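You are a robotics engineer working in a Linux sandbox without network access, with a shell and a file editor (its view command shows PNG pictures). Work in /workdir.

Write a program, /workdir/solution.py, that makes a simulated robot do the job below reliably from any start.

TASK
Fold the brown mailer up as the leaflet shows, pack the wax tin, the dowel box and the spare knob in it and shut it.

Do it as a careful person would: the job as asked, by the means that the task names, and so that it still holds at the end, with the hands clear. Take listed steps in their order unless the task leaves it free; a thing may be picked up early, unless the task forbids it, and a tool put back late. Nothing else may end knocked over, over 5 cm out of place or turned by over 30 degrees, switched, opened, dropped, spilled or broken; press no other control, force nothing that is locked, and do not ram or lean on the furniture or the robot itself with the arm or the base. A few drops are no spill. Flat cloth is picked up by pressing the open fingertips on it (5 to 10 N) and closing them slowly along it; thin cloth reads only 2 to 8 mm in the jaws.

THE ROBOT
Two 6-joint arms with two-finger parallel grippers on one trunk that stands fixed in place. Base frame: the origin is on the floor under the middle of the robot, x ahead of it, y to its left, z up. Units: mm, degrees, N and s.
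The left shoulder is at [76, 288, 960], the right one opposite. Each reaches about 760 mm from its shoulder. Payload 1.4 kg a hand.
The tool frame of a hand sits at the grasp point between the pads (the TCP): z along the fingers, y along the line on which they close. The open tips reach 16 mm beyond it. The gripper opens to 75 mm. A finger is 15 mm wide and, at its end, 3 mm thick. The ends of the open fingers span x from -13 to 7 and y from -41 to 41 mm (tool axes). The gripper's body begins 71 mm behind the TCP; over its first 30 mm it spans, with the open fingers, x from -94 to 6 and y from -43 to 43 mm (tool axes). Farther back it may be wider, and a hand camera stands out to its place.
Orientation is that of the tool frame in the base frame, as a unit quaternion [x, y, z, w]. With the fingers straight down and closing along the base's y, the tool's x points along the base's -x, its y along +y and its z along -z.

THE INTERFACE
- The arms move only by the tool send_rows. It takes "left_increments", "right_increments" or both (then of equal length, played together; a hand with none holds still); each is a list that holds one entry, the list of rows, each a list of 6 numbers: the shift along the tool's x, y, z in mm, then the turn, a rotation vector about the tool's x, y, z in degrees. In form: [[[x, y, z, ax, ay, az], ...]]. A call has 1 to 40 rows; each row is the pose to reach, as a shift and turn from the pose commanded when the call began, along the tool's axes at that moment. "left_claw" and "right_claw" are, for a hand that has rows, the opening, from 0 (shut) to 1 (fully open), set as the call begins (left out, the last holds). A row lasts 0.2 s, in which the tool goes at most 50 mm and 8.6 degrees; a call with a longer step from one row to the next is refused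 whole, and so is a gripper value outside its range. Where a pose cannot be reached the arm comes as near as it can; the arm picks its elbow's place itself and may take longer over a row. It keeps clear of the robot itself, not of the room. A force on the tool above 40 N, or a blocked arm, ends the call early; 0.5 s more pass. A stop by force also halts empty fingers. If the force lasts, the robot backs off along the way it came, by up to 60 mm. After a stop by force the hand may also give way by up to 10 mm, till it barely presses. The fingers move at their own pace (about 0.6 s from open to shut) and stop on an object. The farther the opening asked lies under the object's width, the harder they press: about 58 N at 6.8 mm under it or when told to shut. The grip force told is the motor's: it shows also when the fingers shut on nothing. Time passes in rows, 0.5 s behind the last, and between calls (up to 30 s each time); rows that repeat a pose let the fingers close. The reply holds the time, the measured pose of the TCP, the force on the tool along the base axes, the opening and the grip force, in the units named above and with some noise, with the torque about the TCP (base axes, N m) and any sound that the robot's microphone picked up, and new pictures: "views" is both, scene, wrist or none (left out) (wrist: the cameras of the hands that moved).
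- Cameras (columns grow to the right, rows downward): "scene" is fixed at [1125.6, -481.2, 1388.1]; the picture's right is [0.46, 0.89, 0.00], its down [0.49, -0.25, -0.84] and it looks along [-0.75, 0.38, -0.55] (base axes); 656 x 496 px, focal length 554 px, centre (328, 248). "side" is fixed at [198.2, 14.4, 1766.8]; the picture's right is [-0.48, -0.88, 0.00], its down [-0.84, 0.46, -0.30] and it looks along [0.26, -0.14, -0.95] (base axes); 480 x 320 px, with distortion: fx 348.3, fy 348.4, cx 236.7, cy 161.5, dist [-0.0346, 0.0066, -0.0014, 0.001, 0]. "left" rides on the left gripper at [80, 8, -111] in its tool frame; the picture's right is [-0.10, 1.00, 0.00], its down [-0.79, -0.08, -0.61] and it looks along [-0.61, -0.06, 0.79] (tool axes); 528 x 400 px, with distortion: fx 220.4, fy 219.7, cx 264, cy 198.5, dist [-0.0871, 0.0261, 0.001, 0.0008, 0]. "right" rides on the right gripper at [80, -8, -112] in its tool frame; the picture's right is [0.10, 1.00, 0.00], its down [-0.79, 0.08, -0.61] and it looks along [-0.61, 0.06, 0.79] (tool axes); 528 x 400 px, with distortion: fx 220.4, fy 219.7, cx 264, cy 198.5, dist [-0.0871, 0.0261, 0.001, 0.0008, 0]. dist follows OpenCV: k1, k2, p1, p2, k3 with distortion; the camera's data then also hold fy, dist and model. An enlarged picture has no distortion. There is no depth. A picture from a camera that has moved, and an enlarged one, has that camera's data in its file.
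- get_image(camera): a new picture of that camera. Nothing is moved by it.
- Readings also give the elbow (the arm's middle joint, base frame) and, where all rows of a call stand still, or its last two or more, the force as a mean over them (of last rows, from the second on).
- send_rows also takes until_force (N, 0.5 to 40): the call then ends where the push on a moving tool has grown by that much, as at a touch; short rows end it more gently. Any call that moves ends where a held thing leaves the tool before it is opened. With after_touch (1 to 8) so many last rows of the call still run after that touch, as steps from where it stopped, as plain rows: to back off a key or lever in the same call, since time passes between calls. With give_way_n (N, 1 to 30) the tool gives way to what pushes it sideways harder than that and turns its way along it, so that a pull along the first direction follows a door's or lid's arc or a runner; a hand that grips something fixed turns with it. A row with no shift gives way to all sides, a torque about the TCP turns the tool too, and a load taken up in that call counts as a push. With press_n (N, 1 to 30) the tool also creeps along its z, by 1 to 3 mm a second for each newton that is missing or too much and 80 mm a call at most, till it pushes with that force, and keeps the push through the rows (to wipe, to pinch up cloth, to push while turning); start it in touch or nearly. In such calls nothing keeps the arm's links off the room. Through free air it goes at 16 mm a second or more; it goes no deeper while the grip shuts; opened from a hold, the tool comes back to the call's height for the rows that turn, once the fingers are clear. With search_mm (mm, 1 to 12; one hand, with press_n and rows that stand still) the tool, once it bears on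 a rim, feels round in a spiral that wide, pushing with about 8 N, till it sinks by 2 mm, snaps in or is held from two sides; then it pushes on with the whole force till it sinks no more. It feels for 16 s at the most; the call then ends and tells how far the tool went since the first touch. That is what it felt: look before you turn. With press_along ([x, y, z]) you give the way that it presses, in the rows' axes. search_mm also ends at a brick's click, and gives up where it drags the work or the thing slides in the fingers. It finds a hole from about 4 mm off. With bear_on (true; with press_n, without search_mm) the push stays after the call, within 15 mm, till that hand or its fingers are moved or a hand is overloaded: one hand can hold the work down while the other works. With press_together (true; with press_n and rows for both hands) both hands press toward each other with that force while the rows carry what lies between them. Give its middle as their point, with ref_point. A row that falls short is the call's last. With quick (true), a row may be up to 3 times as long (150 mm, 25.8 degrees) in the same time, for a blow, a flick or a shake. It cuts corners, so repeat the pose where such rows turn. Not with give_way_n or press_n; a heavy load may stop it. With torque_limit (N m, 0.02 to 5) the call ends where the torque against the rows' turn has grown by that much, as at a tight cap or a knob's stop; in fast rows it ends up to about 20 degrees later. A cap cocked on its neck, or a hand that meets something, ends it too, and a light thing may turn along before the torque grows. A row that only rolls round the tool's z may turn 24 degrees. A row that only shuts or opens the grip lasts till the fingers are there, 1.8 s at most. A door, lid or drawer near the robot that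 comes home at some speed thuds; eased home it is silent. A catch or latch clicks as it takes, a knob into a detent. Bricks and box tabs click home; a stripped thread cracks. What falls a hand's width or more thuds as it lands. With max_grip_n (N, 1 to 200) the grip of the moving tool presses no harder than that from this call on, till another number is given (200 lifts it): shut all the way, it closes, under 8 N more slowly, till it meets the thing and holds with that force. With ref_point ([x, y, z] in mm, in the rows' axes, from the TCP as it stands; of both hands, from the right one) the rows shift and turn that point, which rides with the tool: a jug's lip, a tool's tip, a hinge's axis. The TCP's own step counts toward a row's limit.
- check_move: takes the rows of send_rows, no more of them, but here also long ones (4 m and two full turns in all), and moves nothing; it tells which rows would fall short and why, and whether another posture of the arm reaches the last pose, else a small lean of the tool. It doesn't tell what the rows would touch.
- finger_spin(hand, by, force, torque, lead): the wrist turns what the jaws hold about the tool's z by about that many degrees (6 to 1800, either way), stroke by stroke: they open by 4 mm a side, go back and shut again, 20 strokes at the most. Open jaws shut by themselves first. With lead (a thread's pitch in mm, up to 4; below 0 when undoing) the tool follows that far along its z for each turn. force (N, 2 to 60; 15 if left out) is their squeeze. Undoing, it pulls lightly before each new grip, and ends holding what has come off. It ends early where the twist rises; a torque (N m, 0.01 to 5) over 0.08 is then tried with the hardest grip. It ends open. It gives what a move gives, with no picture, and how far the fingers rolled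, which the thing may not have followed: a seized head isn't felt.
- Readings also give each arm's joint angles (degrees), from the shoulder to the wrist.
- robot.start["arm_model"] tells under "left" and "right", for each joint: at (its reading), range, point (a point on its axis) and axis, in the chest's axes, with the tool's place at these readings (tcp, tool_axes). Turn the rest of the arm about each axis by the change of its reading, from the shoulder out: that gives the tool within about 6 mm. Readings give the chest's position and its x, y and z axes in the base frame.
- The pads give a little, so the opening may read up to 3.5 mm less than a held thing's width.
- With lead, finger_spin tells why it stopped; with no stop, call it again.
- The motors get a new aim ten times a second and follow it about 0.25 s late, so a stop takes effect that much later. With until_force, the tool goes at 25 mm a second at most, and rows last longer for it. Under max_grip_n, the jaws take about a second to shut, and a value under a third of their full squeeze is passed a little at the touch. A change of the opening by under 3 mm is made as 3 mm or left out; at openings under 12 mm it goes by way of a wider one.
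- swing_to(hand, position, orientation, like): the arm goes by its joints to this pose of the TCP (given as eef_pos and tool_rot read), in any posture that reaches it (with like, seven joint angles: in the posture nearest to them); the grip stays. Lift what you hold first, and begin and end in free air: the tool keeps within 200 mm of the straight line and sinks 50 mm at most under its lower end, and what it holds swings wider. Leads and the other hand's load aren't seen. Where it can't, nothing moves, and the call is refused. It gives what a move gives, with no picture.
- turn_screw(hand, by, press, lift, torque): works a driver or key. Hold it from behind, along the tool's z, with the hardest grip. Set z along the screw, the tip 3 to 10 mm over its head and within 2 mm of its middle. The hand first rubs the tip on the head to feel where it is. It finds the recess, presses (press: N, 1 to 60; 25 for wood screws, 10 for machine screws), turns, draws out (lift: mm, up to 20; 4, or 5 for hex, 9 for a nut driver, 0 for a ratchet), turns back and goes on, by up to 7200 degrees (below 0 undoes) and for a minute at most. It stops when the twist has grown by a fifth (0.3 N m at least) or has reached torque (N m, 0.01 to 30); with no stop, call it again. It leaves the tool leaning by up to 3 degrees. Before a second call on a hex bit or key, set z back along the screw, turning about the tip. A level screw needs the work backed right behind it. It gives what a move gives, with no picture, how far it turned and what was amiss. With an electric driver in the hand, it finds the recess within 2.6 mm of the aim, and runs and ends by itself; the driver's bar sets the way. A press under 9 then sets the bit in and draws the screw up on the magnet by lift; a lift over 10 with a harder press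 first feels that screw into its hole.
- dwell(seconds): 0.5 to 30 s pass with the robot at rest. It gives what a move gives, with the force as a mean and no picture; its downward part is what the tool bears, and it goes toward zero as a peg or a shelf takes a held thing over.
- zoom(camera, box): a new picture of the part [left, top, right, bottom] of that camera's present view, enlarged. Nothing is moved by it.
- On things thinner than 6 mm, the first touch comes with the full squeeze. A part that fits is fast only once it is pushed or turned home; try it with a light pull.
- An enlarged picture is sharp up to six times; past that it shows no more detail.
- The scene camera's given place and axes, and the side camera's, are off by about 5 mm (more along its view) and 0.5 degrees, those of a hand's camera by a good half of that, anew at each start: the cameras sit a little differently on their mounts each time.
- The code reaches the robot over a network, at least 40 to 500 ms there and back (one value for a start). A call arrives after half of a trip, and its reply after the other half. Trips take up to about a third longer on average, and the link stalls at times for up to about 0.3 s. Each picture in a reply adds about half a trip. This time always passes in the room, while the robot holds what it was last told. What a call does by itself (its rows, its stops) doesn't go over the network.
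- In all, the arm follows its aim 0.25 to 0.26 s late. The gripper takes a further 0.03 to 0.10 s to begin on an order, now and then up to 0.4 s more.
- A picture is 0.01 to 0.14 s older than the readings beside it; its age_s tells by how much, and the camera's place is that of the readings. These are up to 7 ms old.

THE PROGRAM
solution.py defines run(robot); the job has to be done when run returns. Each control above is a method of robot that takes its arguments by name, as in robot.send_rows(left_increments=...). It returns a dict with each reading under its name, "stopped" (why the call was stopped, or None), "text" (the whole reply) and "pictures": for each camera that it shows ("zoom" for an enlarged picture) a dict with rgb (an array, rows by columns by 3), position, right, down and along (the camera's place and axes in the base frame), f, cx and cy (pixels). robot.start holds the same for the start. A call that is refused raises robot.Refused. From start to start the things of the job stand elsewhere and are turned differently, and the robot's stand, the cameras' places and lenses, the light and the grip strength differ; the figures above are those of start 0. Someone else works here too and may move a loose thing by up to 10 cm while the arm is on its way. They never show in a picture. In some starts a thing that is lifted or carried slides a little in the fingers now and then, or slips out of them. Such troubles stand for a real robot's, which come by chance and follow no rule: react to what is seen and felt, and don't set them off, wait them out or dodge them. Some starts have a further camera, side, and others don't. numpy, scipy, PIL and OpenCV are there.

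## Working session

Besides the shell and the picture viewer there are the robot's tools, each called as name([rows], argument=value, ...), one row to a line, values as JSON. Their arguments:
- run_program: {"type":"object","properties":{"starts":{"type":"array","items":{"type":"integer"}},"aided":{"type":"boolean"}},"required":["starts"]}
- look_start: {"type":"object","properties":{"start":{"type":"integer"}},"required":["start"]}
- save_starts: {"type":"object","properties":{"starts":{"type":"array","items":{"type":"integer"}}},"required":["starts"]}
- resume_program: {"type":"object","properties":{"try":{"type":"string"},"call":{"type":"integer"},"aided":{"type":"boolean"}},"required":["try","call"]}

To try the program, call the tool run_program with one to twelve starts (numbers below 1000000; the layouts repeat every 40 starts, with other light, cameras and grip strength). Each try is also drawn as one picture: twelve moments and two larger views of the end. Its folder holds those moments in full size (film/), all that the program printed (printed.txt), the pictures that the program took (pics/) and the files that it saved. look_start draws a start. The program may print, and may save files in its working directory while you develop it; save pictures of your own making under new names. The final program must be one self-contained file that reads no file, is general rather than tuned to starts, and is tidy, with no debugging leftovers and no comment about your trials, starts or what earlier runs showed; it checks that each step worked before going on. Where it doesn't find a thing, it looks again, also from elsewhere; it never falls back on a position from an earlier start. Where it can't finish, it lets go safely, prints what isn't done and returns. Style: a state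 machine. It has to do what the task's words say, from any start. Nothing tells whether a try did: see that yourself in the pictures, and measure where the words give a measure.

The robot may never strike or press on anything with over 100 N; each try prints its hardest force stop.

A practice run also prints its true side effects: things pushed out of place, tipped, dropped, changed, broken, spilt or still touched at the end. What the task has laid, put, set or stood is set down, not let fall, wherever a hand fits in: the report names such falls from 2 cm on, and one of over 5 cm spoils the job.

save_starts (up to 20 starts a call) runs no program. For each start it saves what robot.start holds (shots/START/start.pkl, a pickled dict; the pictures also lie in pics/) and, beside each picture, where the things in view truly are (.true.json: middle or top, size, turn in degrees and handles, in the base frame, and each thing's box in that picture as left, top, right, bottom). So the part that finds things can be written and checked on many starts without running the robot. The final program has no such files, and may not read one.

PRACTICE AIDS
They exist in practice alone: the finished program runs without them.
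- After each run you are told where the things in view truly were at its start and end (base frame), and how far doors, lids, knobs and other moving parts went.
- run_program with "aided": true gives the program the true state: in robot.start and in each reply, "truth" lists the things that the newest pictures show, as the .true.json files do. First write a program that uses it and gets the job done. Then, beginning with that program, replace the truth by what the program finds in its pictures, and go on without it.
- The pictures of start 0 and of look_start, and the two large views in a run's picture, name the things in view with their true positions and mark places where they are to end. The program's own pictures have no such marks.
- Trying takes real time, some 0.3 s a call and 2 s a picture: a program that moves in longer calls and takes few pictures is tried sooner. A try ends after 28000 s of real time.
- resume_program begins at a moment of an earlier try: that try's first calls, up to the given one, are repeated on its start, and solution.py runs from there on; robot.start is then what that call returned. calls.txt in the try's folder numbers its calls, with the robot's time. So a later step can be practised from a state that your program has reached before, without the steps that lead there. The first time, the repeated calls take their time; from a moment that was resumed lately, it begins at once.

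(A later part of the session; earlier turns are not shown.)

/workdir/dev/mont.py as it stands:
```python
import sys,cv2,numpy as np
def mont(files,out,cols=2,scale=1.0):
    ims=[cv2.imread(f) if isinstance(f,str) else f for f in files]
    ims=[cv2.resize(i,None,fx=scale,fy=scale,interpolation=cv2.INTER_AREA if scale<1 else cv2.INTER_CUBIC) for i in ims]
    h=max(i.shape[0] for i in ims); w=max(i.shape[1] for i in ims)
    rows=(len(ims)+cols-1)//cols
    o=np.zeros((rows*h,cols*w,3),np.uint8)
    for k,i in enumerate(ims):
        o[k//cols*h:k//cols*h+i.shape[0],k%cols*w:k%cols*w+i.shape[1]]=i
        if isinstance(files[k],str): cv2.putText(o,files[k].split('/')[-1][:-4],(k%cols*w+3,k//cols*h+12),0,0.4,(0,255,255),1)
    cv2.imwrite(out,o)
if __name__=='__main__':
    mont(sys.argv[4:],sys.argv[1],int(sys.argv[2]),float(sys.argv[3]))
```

```bash
cd /workdir; cat src/30_steps.py
```

```text
# ------------------------------------------------------------------ folding

PRY_X = 30  # where along the front wall the first fold is made
HUB = (0, 46)  # the middle of the flat blank
SPOTS = [(side * x, y) for side in (1, -1) for x, y in (
    (180, 28), (180, -28), (124, 0), (115, 80), (115, -80), (55, -82), (60, 82), (105, 178), (45, 242), (60, 150),
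    (60, 0))]
SETTING = 8  # seconds for which a crease is held, to take its set
HOLD_X, HOLD_LEAN = 56, 20  # where the helping hand holds the front wall, and how it leans
GRIP_DEPTH = 28  # how far from its crease the fingertips hold the front wall


def side_of(box, hand):
    """The sign of the mailer's x on this hand's side of the robot."""
    return 1 if box.axes[1, 0] * OUTWARD[hand] > 0 else -1


def bearing(side, degrees):
    """A bearing that is given for the mailer's +x side, mirrored to this side."""
    return degrees if side > 0 else 180 - degrees


def on_front(box, x, angle, side, lean=0, crease=(-56, .8), force=np.zeros(3), depth=GRIP_DEPTH):
    """The hand in the plane of the front wall, when that stands at this angle."""
    return Aim(box.at(x, crease[0] - depth * cos(angle), crease[1] + depth * sin(angle)),
               box.hand(side * lean, angle - 90, bearing(side, 0)), force)


def back_off(rig, hand, by, width=None):
    """Draws the fingers back along their own line."""
    rig.shift(hand, -by * rig.goal[hand].axes[:, 2], width=width)


def take_front(rig, hand, box, x, angle, lean=0):
    """Pinches the front wall from above, sets it upright and tells how high it is held."""
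    side = side_of(box, hand)
    for slant in (angle, (angle + 90) / 2, 90):
        astride = on_front(box, x, angle, side, lean, depth=GRIP_DEPTH + 2)
        astride = astride._replace(axes=on_front(box, x, slant, side, lean).axes)
        above = astride._replace(at=astride.at - 65 * astride.axes[:, 2])
        if rig.reaches(hand, [above, astride]) > 6 and (above.at - 180 * above.axes[:, 2])[0] > 190:
            break
    rig.swing(hand, above._replace(at=above.at + 15 * Z), 55)
    rig.go(hand, above, astride)
    rig.grip(hand, 0)
    rig.go(hand, on_front(box, x, 90, side, lean), on_front(box, x, 90, side, lean, force=8 * Z), hold=1)
    depth = box.local(rig.here(hand).at)[2] - .8
    rig.goal[hand] = on_front(box, x, 90, side, lean, depth=depth)
    return depth


def let_go(rig, hand, width=25):
    rig.go(hand, rig.goal[hand]._replace(force=np.zeros(3)), width=width, hold=2)
    back_off(rig, hand, 60)


def press_down(rig, hand, at, axes, width, force=14):
    rig.swing(hand, Aim(at + 90 * Z, axes), width)
    rig.go(hand, Aim(at + 8 * Z, axes), Aim(at, axes), Aim(at, axes, force * Z))


def lift_off(rig, hand, height=90):
    rig.go(hand, rig.goal[hand]._replace(force=np.zeros(3)),
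           rig.goal[hand]._replace(at=rig.goal[hand].at + height * Z, force=np.zeros(3)))


def drag(rig, places, spots, press=10):
    """Slides the flat blank through these places under a fingertip of each hand."""
    ways = {}
    for hand, spot in spots.items():
        points = [place.at(*spot, 1.6) for place in places]
        axes = upright(125 * OUTWARD[hand])
        steps = np.diff(points, axis=0)
        ways[hand] = [Aim(point, axes, press * (Z - .55 * step / max(np.linalg.norm(step), 2)))
                      for point, step in zip(points[1:], steps)] + [Aim(points[-1], axes, press * Z)]
        press_down(rig, hand, points[0], axes, 0, press)
    rig.move(ways, step=15)
    rig.move({hand: [way[-1]._replace(force=np.zeros(3)), Aim(way[-1].at + 90 * Z, way[-1].axes)]
              for hand, way in ways.items()})
    for hand in HANDS:
        rig.park(hand)


def plan_drag(rig, box, goal, edge):
    """The longest slide toward the goal for which both hands find a spot on the blank."""
    turn = wrap(goal.yaw - box.yaw)
    for share in (1, .7, .5, .35, .2):
        swept = turn * share
        if abs(swept) > 70:
            continue
        hub = goal.at(*HUB)
        if abs(turn) > 30:
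            hub[0] = min(hub[0], edge + 110)
        first = box.at(*HUB)
        places = between(box, placed(HUB, first + (hub - first) * min(1, 1.5 * share), box.yaw + 1.1 * swept), HUB)
        tracks = np.array([[place.at(*spot) for place in places[::max(1, len(places) // 3)] + places[-1:]]
                           for spot in SPOTS])
        free = {hand: [k for k, track in enumerate(tracks) if track[:, 0].min() > max(edge + 18, 205)
                       and (track[:, 1] * OUTWARD[hand]).min() > -160
                       and rig.reaches(hand, [Aim(at, upright(125 * OUTWARD[hand])) for at in track]) > 12]
                for hand in HANDS}
        pairs = [(np.linalg.norm(tracks[a, 0] - tracks[b, 0]), a, b) for a in free[LEFT] for b in free[RIGHT]
                 if (tracks[a, :, 1] - tracks[b, :, 1]).min() > 150]
        if pairs and max(pairs)[0] > 250:
            return places, {LEFT: SPOTS[max(pairs)[1]], RIGHT: SPOTS[max(pairs)[2]]}
    raise Trouble('the hands find no hold on the blank')


def between(start, end, spot=(0, 0)):
    """Places from start to end, over which that spot of the mailer goes straight."""
    turn, first, last = wrap(end.yaw - start.yaw), start.at(*spot), end.at(*spot)
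    count = 2 + int(max(abs(turn) / 6, np.linalg.norm(last - first) / 15))
    return [placed(spot, first + (last - first) * share, start.yaw + turn * share)
            for share in np.linspace(0, 1, count)]


def placed(spot, at, yaw):
    """The place that has this spot of the mailer at that point."""
    return Place(*(at[:2] - (spin(yaw * Z) @ vec(*spot, 0))[:2]), yaw)


def pry_front(rig, hand, box):
    """Clamps the flat front wall between its crease and its edge and levers the edge up."""
    side = side_of(box, hand)
    tilted = lambda lean: box.hand(0, lean, bearing(side, 0))
    press_down(rig, hand, box.at(side * PRY_X, -74, .8), tilted(-2), OPEN, 24)
    rig.grip(hand, 0, force=14, hold=5)
    inner = vec(0, -side * rig.width(hand) / 2, 16)
    pivot = rig.here(hand, inner).at * vec(1, 1, 0) + box.at(0, 0, 1.6) * Z
    for lean in (0, 10, 17, 24, 31, 40):
        rig.go(hand, Aim(pivot, tilted(lean), 28 * Z, inner), turn=4)
        if rig.width(hand) < 40:
            break
    rig.go(hand, Aim(pivot + 12 * Z, tilted(lean), point=inner), width=OPEN)
    rig.go(hand, Aim(box.at(side * PRY_X, -80, 60), tilted(0)))


def push_front_up(rig, hand, box):
    """One finger holds the base down while the other pushes the half raised wall over."""
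    side = side_of(box, hand)
    tilted = lambda lean: box.hand(0, lean, bearing(side, 0))
    press_down(rig, hand, box.at(side * PRY_X, -74, .8), tilted(0), OPEN, 21)
    rig.grip(hand, 0, force=7, hold=5)
    inner = vec(0, -side * rig.width(hand) / 2, 16)
    pivot = rig.here(hand, inner).at * vec(1, 1, 0) + box.at(0, 0, 1.6) * Z
    rig.go(hand, *[Aim(pivot, tilted(lean), 24 * Z, inner) for lean in (2, 25)], turn=4)
    rig.go(hand, Aim(pivot, tilted(38), 24 * Z, inner), max_grip_n=16, width=0, turn=4, hold=4)
    tip = rig.here(hand).at
    rig.go(hand, Aim(tip + 3 * Z, tilted(38)), Aim(tip + 3 * Z, tilted(0)))
    rig.go(hand, Aim(tip + box.along(0, -6, 20), tilted(0)), width=45)
    lift_off(rig, hand, 50)


def fold_back(rig, hand, box, depth):
    """Tips the base, by the held front wall, over the back wall and down again."""
    side, helper = side_of(box, hand), OTHER[hand]

    def tipped(base, wall, press=0., spring=0., away=0.):
        crease = 56 - away - 112 * cos(min(base, 130)), .8 + 112 * sin(base)
        return on_front(box, side * PRY_X, wall, side, crease=crease, depth=depth,
                        force=box.axes @ spin(-base * X) @ vec(0, -press, -spring))

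    press_down(rig, helper, box.at(-side * 72, 94, 1.6), box.hand(-side * 38, 25, bearing(-side, 0)), 0, 14)
    rig.go(hand, tipped(15, 90, 0, 1), tipped(30, 90, 0, 1), tipped(45, 90, 1, 2), tipped(60, 90, 3, 2),
           tipped(75, 90, 5, 2), tipped(90, 93, 8, 2), tipped(103, 100, 10, 2))
    for _ in range(2):
        depth -= (rig.here(hand).at - rig.goal[hand].at) @ rig.goal[hand].axes[:, 2]
        rig.go(hand, tipped(107, 102, 11, 2))
    pin = rig.goal[helper]._replace(force=np.zeros(3))
    rig.go(helper, *[pin._replace(at=pin.at + box.along(-side * out, back, up))
                     for out, back, up in ((0, 0, 0), (10, 5, 20), (130, 30, 60), (250, 30, 120))])
    rig.park(helper)
    rig.go(hand, tipped(117, 112, 10, 2), tipped(127, 120, 6, 2), tipped(138, 125, 4, 2), tipped(150, 128, 2, 2))
    rig.dwell(SETTING)
    rig.go(hand, *[tipped(base, wall, away=away) for base, wall, away in (
        (135, 125, 0), (120, 120, 10), (105, 112, 25), (90, 105, 45), (70, 105, 45), (50, 105, 45), (35, 105, 30),
        (18, 105, 12), (0, 110, 0), (0, 90, 0))])


def carry(rig, hand, box, to):
    """Slides the mailer by the held front wall to another place."""
    aim = rig.goal[hand]
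    at, axes = box.local(aim.at), box.axes.T @ aim.axes
    rig.go(hand, *[Aim(place.at(*at), place.axes @ axes) for place in between(box, to)[1:]])
    return to


def pin_side(rig, hand, box):
    """Holds the flat side panel on this hand's side down."""
    side = side_of(box, hand)
    press_down(rig, hand, box.at(side * 168, -3, 1.6), box.hand(side * 35, 0, bearing(side, 0)), OPEN, 18)


def crease_front(rig, hand, box, angle):
    """Pushes the front wall well over, so that it springs back to upright."""
    side = side_of(box, hand)

    def outside(wall, gap=4, reach=42):
        return Aim(box.at(0, -56 - reach * cos(wall) - gap * sin(wall), reach * sin(wall) - gap * cos(wall)),
                   box.hand(side * 18, np.interp(wall, (50, 110), (-28, -5)), bearing(side, 0)))

    way = [outside(wall)._replace(force=np.interp(wall, (80, 150), (0, 5)) * box.along(0, -1, .8))
           for wall in np.linspace(angle, 150, 10)]
    before = way[0]._replace(at=way[0].at + box.along(0, -32))
    rig.swing(hand, before._replace(at=before.at + 70 * Z), 0)
    rig.go(hand, before, *way)
    rig.dwell(SETTING)
    rig.go(hand, outside(130), outside(110), outside(90), outside(75), outside(75)._replace(at=outside(75).at + 70 * Z))


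def raise_lid(rig, hand, box, angle):
    """Pushes the lid forward by its wing, so that the back wall settles upright."""
    side = side_of(box, hand)
    behind = lambda lid, x=104: Aim(box.at(side * x, 60 + 128 * cos(lid), 128 * sin(lid)),
                                    box.hand(side * 50, 0, bearing(side, -90)))
    rig.swing(hand, behind(angle - 14, 190), 0)
    rig.go(hand, *[behind(lid) for lid in np.linspace(angle - 14, 108, 5)])
    rig.go(hand, behind(90), behind(75), behind(75, 190))


def fold_ear(rig, hand, box, end, wall):
    """Hooks a finger behind the ear at this end (+1 is the back) and pushes it well round.

    At the back the jaws stand open, which keeps the hand's body in front of the lid's wing.
    """
    side = side_of(box, hand)
    width, forward = (60, 10) if end > 0 else (0, 0)

    def behind(angle, reach=39, gap=3, height=23):
        crease = 56 + height * cos(wall) / sin(wall)
        at = box.at(side * (93.4 + reach * cos(angle) + gap * sin(angle)),
                    end * (crease - reach * sin(angle) + gap * cos(angle)), height)
        axes = box.hand(side * np.interp(angle, (20, 90), (48, 43)), -forward, bearing(side, 0))
        return Aim(at, axes, point=vec(0, -side * width / 2, 16))

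    hook = behind(0, 37, 15)
    beside = hook._replace(at=hook.at + box.along(side * 40, 0, 5))
    rig.swing(hand, beside._replace(at=beside.at + box.along(side * 10, -end * 10, 45)), width)
    rig.go(hand, beside, hook, *[behind(angle) for angle in np.linspace(10, 152, 10)])
    rig.dwell(SETTING)
    rig.go(hand, *[behind(angle) for angle in (125, 105, 85, 65)],
           behind(65)._replace(at=behind(65).at + box.along(side * 60, 0, 30)))


def hold_front(rig, hand, box, angle):
    """Takes the front wall near this hand's end of it, out of the other hand's way."""
    return take_front(rig, hand, box, side_of(box, hand) * HOLD_X, angle, HOLD_LEAN)


def holding(box, hand, depth, angle):
    side = side_of(box, hand)
    return on_front(box, side * HOLD_X, angle, side, HOLD_LEAN, depth=depth)


def roll_side(rig, hand, box, depth):
    """Raises the side panel on this hand's side, rolls it over the ears and pinches it home."""
    side, helper = side_of(box, hand), OTHER[hand]
    level = holding(box, helper, depth, 90)
    edge, roll = box.at(-side * 95.7, 0), spin(box.along(0, -side * 24))
    rig.go(helper, level, Aim(edge + roll @ (level.at - edge), roll @ level.axes))

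    def inner_tip(x, z, outward, forward, gap=30):
        return Aim(box.at(side * x, -5, z), box.hand(side * outward, -forward, bearing(side, -90)),
                   point=vec(0, side * gap / 2, 16))

    rig.swing(hand, inner_tip(235, 110, 62, 0, 0), 0)
    rig.go(hand, inner_tip(225, 50, 65, 0, 0), inner_tip(152, 44, 65, 0, 0))
    rig.move({hand: [inner_tip(134, 42, 60, 0, 0)], helper: [level]})
    rig.go(helper, level._replace(force=10 * Z))
    rig.go(hand, inner_tip(122, 48, 50, 5, 0), inner_tip(112, 56, 40, 15, 0))
    rig.go(hand, inner_tip(108, 64, 35, 18), inner_tip(101, 76, 30, 22), width=30)
    rig.go(hand, inner_tip(87, 78, 27, 25), inner_tip(76, 70, 25, 25), inner_tip(71, 57, 22, 25), step=12)
    rig.go(hand, inner_tip(70, 42, 10, 25), step=12)
    rig.go(hand, inner_tip(71, 24, 0, 25), step=12)
    rig.go(hand, inner_tip(93, 23, 0, 25, 0), width=0, step=4, hold=3, max_grip_n=22)
    for grip, height in ((12, 18), (8, 14), (5, 10)):
        rig.go(hand, inner_tip(93, height, 0, 25, 0)._replace(force=12 * Z), width=0, step=2, hold=3, max_grip_n=grip)
        if 'click' in rig.reading['text']:
            break
    rig.go(hand, inner_tip(93, height, 0, 25, 0), width=25, hold=2, max_grip_n=200)
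    back_off(rig, hand, 70)


# ------------------------------------------------------------------ shutting

def on_lid(box, angle, x, along, inward=0., back=88):
    """A point beside the lid, which is that far on its way from upright to shut."""
    return box.at(x, 56 + 54.1 * cos(back) - along * sin(angle) - inward * cos(angle),
                  .8 + 54.1 * sin(back) + along * cos(angle) - inward * sin(angle))


def crease_wings(rig, box, lid):
    """Each hand pinches a wing and turns it forward."""

    def on_wing(hand, angle, tilt=0., reach=26):
        side = side_of(box, hand)
        return Aim(on_lid(box, tilt, side * (87.4 + reach * cos(angle)), 68, reach * sin(angle)),
                   box.axes @ spin(tilt * X) @ spin(-side * angle * Z) @ spin(side * 52 * Y) @ upright(bearing(side, 0)), min(angle / 10, 3) * Z)

    for hand in HANDS:
        rig.swing(hand, on_wing(hand, 0, lid, 95), 60)
    rig.move({hand: [on_wing(hand, 0, lid)] for hand in HANDS})
    rig.move({hand: [on_wing(hand, 0, lid)] for hand in HANDS}, dict.fromkeys(HANDS, 0), hold=3)
    rig.move({hand: [on_wing(hand, angle) for angle in np.linspace(0, 92, 8)] for hand in HANDS})
    rig.dwell(SETTING)
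    rig.move({hand: [on_wing(hand, angle) for angle in (80, 65, 52)] for hand in HANDS})
    rig.move({hand: [on_wing(hand, 52)._replace(force=np.zeros(3))] for hand in HANDS}, dict.fromkeys(HANDS, 30), hold=2)
    rig.move({hand: [on_wing(hand, 52, reach=100)._replace(force=np.zeros(3))] for hand in HANDS})


def crease_tuck(rig, hand, box, lid):
    """Pinches the tuck flap and turns it forward, while the lid is leaned back."""
    side = side_of(box, hand)

    def on_tuck(tilt, lean, reach=24, press=0.):
        return Aim(on_lid(box, tilt, side * 35, 109.5, back=85) + box.along(0, -reach * sin(lean), reach * cos(lean)),
                   box.hand(0, -lean, bearing(side, 0)), press * Z)

    rig.swing(hand, on_tuck(lid, 10, 90), 60)
    rig.go(hand, on_tuck(lid, 10))
    rig.grip(hand, 0)
    rig.go(hand, *[on_tuck(-lean / 5, lean, press=6) for lean in np.linspace(15, 95, 7)])
    rig.dwell(SETTING)
    rig.go(hand, *[on_tuck(tilt, lean, press=4) for tilt, lean in ((-10, 85), (0, 75), (0, 65))])
    let_go(rig, hand, 40)


def lower_lid(rig, box, lid, wings):
    """A fingertip of each hand turns its wing in and draws the lid down by it, till the wings are in."""

    def on_wing(hand, angle, tilt, gap=7., sink=0.):
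        side = side_of(box, hand)
        at = on_lid(box, tilt, side * (87.4 + 27 * cos(angle) + gap * sin(angle)), 76, 27 * sin(angle) - gap * cos(angle))
        return Aim(at - sink * Z, box.hand(side * 55, -15, bearing(side, 0)))

    for hand in HANDS:
        first = on_wing(hand, wings[hand], lid, 45)
        rig.swing(hand, first._replace(at=first.at + box.along(side_of(box, hand) * 30, 0, 20)), 0)
    rig.move({hand: [on_wing(hand, wings[hand], lid, 25), on_wing(hand, 60, 0), on_wing(hand, 80, 0, 6), on_wing(hand, 102, 3, 5)]
              for hand in HANDS}, step=15)
    rig.move({hand: [on_wing(hand, 102, tilt, 5, tilt / 12) for tilt in np.linspace(10, 58, 6)] for hand in HANDS}, step=12, hold=1)
    rig.move({hand: [on_wing(hand, 90, 58, 60, -10)] for hand in HANDS})


def tuck_in(rig, hand, box, lid, tuck):
    """One hand turns the tuck flap in behind the front wall while the other presses the lid down."""
    side, helper = side_of(box, hand), OTHER[hand]

    def on_tuck(tilt, angle, gap=4., reach=32):
        return Aim(on_lid(box, tilt, side * 25, 109.5 + reach * cos(angle) + gap * sin(angle), reach * sin(angle) - gap * cos(angle)),
                   box.hand(side * 15, -50, bearing(side, 0)))

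    def on_top(tilt, along=50, gap=2., press=0.):
        return Aim(on_lid(box, tilt, -side * 45, along, -gap), box.hand(-side * 30, -5, bearing(-side, 0)), press * Z)

    rig.swing(helper, on_top(lid, gap=50), 0)
    rig.swing(hand, on_tuck(lid, tuck, 50), 0)
    rig.move({hand: [on_tuck(lid, tuck, 12), on_tuck(52, 75)], helper: [on_top(lid, gap=10), on_top(52)]})
    rig.move({hand: [on_tuck(53, 95), on_tuck(55, 116)], helper: [on_top(53), on_top(56)]}, step=10)
    rig.move({hand: [on_tuck(62, 116), on_tuck(70, 112, reach=24)], helper: [on_top(63), on_top(73)]}, step=8, hold=1)
    back_off(rig, hand, 70)
    rig.go(helper, on_top(82), on_top(88), on_top(88, gap=20), on_top(88, 92, 20), on_top(90, 92), on_top(90, 92, press=15), step=15, hold=3)
    lift_off(rig, helper)
```

```bash
cd /workdir; cat dev/aid.py dev/exp.py dev/mk.sh dev/last.sh
```

```text
# ================= dev overlay
import sys, pickle, os
np.set_printoptions(precision=1, suppress=True, linewidth=220)
MOCK = 'mujoco' in sys.modules
LOG = sys.stdout if MOCK else open('log.txt', 'w')
def log(*a): print(*a, file=LOG, flush=True)
SHORT = lambda n: ''.join(w[0] for w in n.split()) if ' ' in n else n
class Dev:
    n = 0; truth = {}; saved = {}; quiet = False; extra = {}; side = True; said = {}
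_call, _play = Rig.call, Rig.play
def take(r):
    for t in r.get('truth') or []: Dev.truth[t['name'].replace('brown mailer ', '')] = dict(t, n=Dev.n)
def call(s, control, **k):
    r = _call(s, control, **k); Dev.n += 1; take(r)
    if control == 'send_rows':
        x = [l for l in r['text'].split('\n') if l and not l.startswith(('left_', 'right_', 'chest', 'clock', 'left joints', 'right joints', 'stops so', 'stopped'))]
        if x or r['stopped']: log('   text', r['stopped'] or '', *x)
    save(s); return r
def save(s):
    if MOCK: return
    Dev.saved[Dev.n] = pickle.dumps((s.sent, {h: tuple(g) for h, g in s.goal.items()}, {k: v for k, v in s.reading.items() if k not in ('pictures', 'text', 'truth')}, Dev.truth, {h: a.errors for h, a in s.arms.items()}, Dev.extra))
    with open('state.pkl', 'ab') as f: pickle.dump((Dev.n, Dev.saved[Dev.n]), f)
def state(full=False):
    m = Dev.truth.get('brown mailer'); out = '%d,%d,%d,%d' % (*m['centre'], m['yaw']) if m else ''
    for n, t in Dev.truth.items():
        if 'now' in t and (abs(t['now']-Dev.said.get(n, 0)) > 1.5 or full and abs(t['now']) > 1.5):
            out += ' %s%s%.0f' % (SHORT(n), '=' if t['n'] == Dev.n else '~', t['now']); Dev.said[n] = t['now']
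    return out
def play(s, rows, o):
    f = sys._getframe(1); last = ''
    while f.f_code.co_name in ('pl', 'move', 'go', 'grip', 'shift', 'swing', 'park', 'press_down', 'lift_off', 'back_off', 'let_go', 'take_front'): last = f.f_code.co_name; f = f.f_back
    tag = '%s.%s' % (f.f_code.co_name[:10], last)
    try: _play(s, rows, o)
    finally:
        if not MOCK and Dev.side and last not in ('swing', 'park'): [s.call('get_image', camera=c) for c in (Dev.side if isinstance(Dev.side, str) else 'side').split()]
        if not Dev.quiet and last not in ('swing', 'park'):
            log(Dev.n, tag, *['%s w%.0f e%s F%s' % (h[0], s.width(h), (s.here(h, s.goal[h].point).at-s.goal[h].at).round().astype(int), s.force(h).round().astype(int)) for h in rows], state())
            if MOCK: s.robot.snap('%d %s' % (Dev.n, tag))
Rig.call, Rig.play = call, play
def true_box(): m = Dev.truth['brown mailer']; return Place(*m['centre'][:2], m['yaw'])
def hinge(n): return Dev.truth[n]['now']
def peek(rig, *cams):
    for c in cams or ('side', 'scene'): rig.call('get_image', camera=c)
    log(Dev.n, 'LOOK', state(True)); return true_box()
def zoom(rig, P, w, cam='scene'):
    if MOCK: return
    p = rig.call('get_image', camera=cam)['pictures'][cam]; d = P-p['position']; z = d@p['along']; H, W = p['rgb'].shape[:2]
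    u = p['f']*d@p['right']/z+p['cx']; v = p['f']*d@p['down']/z+p['cy']; h = w*p['f']/z/2
    rig.call('zoom', camera=cam, box=[int(max(0, u-h)), int(max(0, v-.75*h)), int(min(W, u+h)), int(min(H, v+.75*h))])
def begin(robot, start=None):
    take(robot.start); rig = Rig(robot)
    if start is not None:
        for h, e in pickle.load(open(f'/workdir/dev/theta{start}.pkl', 'rb')).items(): rig.arms[h].errors = e
    return rig
def resume(robot, run, n):
    with open(f'/workdir/runs/{run}/state.pkl', 'rb') as f:
        while True:
            try: k, b = pickle.load(f)
            except EOFError: break
            if k == n: got = b
    sent, goal, reading, Dev.truth, errors, Dev.extra = pickle.loads(got); Dev.n = n
    if 'left_eef_pos' not in robot.start: robot.start.update(reading)
    robot.start['arm_model'] = pickle.load(open('/workdir/shots/%d/start.pkl' % (int(run.split('start')[1]) % 40), 'rb'))['arm_model']
    rig = Rig(robot); take(robot.start); rig.sent, rig.goal = sent, {h: Aim(*g) for h, g in goal.items()}
    for h in errors: rig.arms[h].errors = errors[h]
    return rig
def guard(f):
    def g(robot):
        try: f(robot)
        except Exception as e:
            import traceback; log(''.join('%s:%d ' % (t.name, t.lineno) for t in traceback.extract_tb(e.__traceback__)), repr(e))
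    return g
def bottom(s='right'):
    a,b,c=[hinge(s+' '+n) for n in ('outer wall','wall top','inner wall')]; r=np.radians([a,a+b,a+b+c]); L=vec(54.1,4.8,53.1)
    return '%.1f %.1f %.1f bottom %.2f %.2f'%(a,b,c,95.7+L@np.cos(r),L@np.sin(r))
def run(robot):
    rig=resume(robot,'044_start9',300); Dev.side='right'; Dev.quiet=False; box=true_box(); hand=RIGHT; side=1
    def inner_tip(x, z, outward, forward, gap=30):
        return Aim(box.at(side * x, -5, z), box.hand(side * outward, -forward, bearing(side, -90)), point=vec(0, side * gap / 2, 16))
    rig.go(hand, inner_tip(93, 22, 0, 25, 0), width=0, step=4, hold=5, max_grip_n=22); log(bottom(),rig.reading['right_grip_force'])
    for g,z in ((22,22),(12,18),(8,14),(5,10),(3,10)):
        rig.go(hand, inner_tip(93, z, 0, 25, 0)._replace(force=12*Z), width=0, step=2, hold=3, max_grip_n=g); log(g,bottom(),rig.reading['right_grip_force'])
    rig.go(hand,inner_tip(93, 12, 0, 25, 0),width=25,hold=3,max_grip_n=200); log(bottom())
    back_off(rig,hand,70); log(bottom()); peek(rig)
cd /workdir; (cat src/*.py dev/aid.py dev/exp.py; echo "run=guard(run)") > solution.py; mkdir -p dev/old; cp dev/exp.py dev/old/exp_$(ls -d runs/* | sort -V | tail -1 | cut -c6-8)_next.py
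#!/bin/bash
cd /workdir; d=$(ls -d runs/* | sort -V | tail -1); echo $d; cat $d/log.txt; python3 dev/mont.py  dev/v.png ${1:-3} ${2:-0.7} $(ls $d/pics/*${3:-zoom}.png 2>/dev/null| grep -v /000) 2>/dev/null
```

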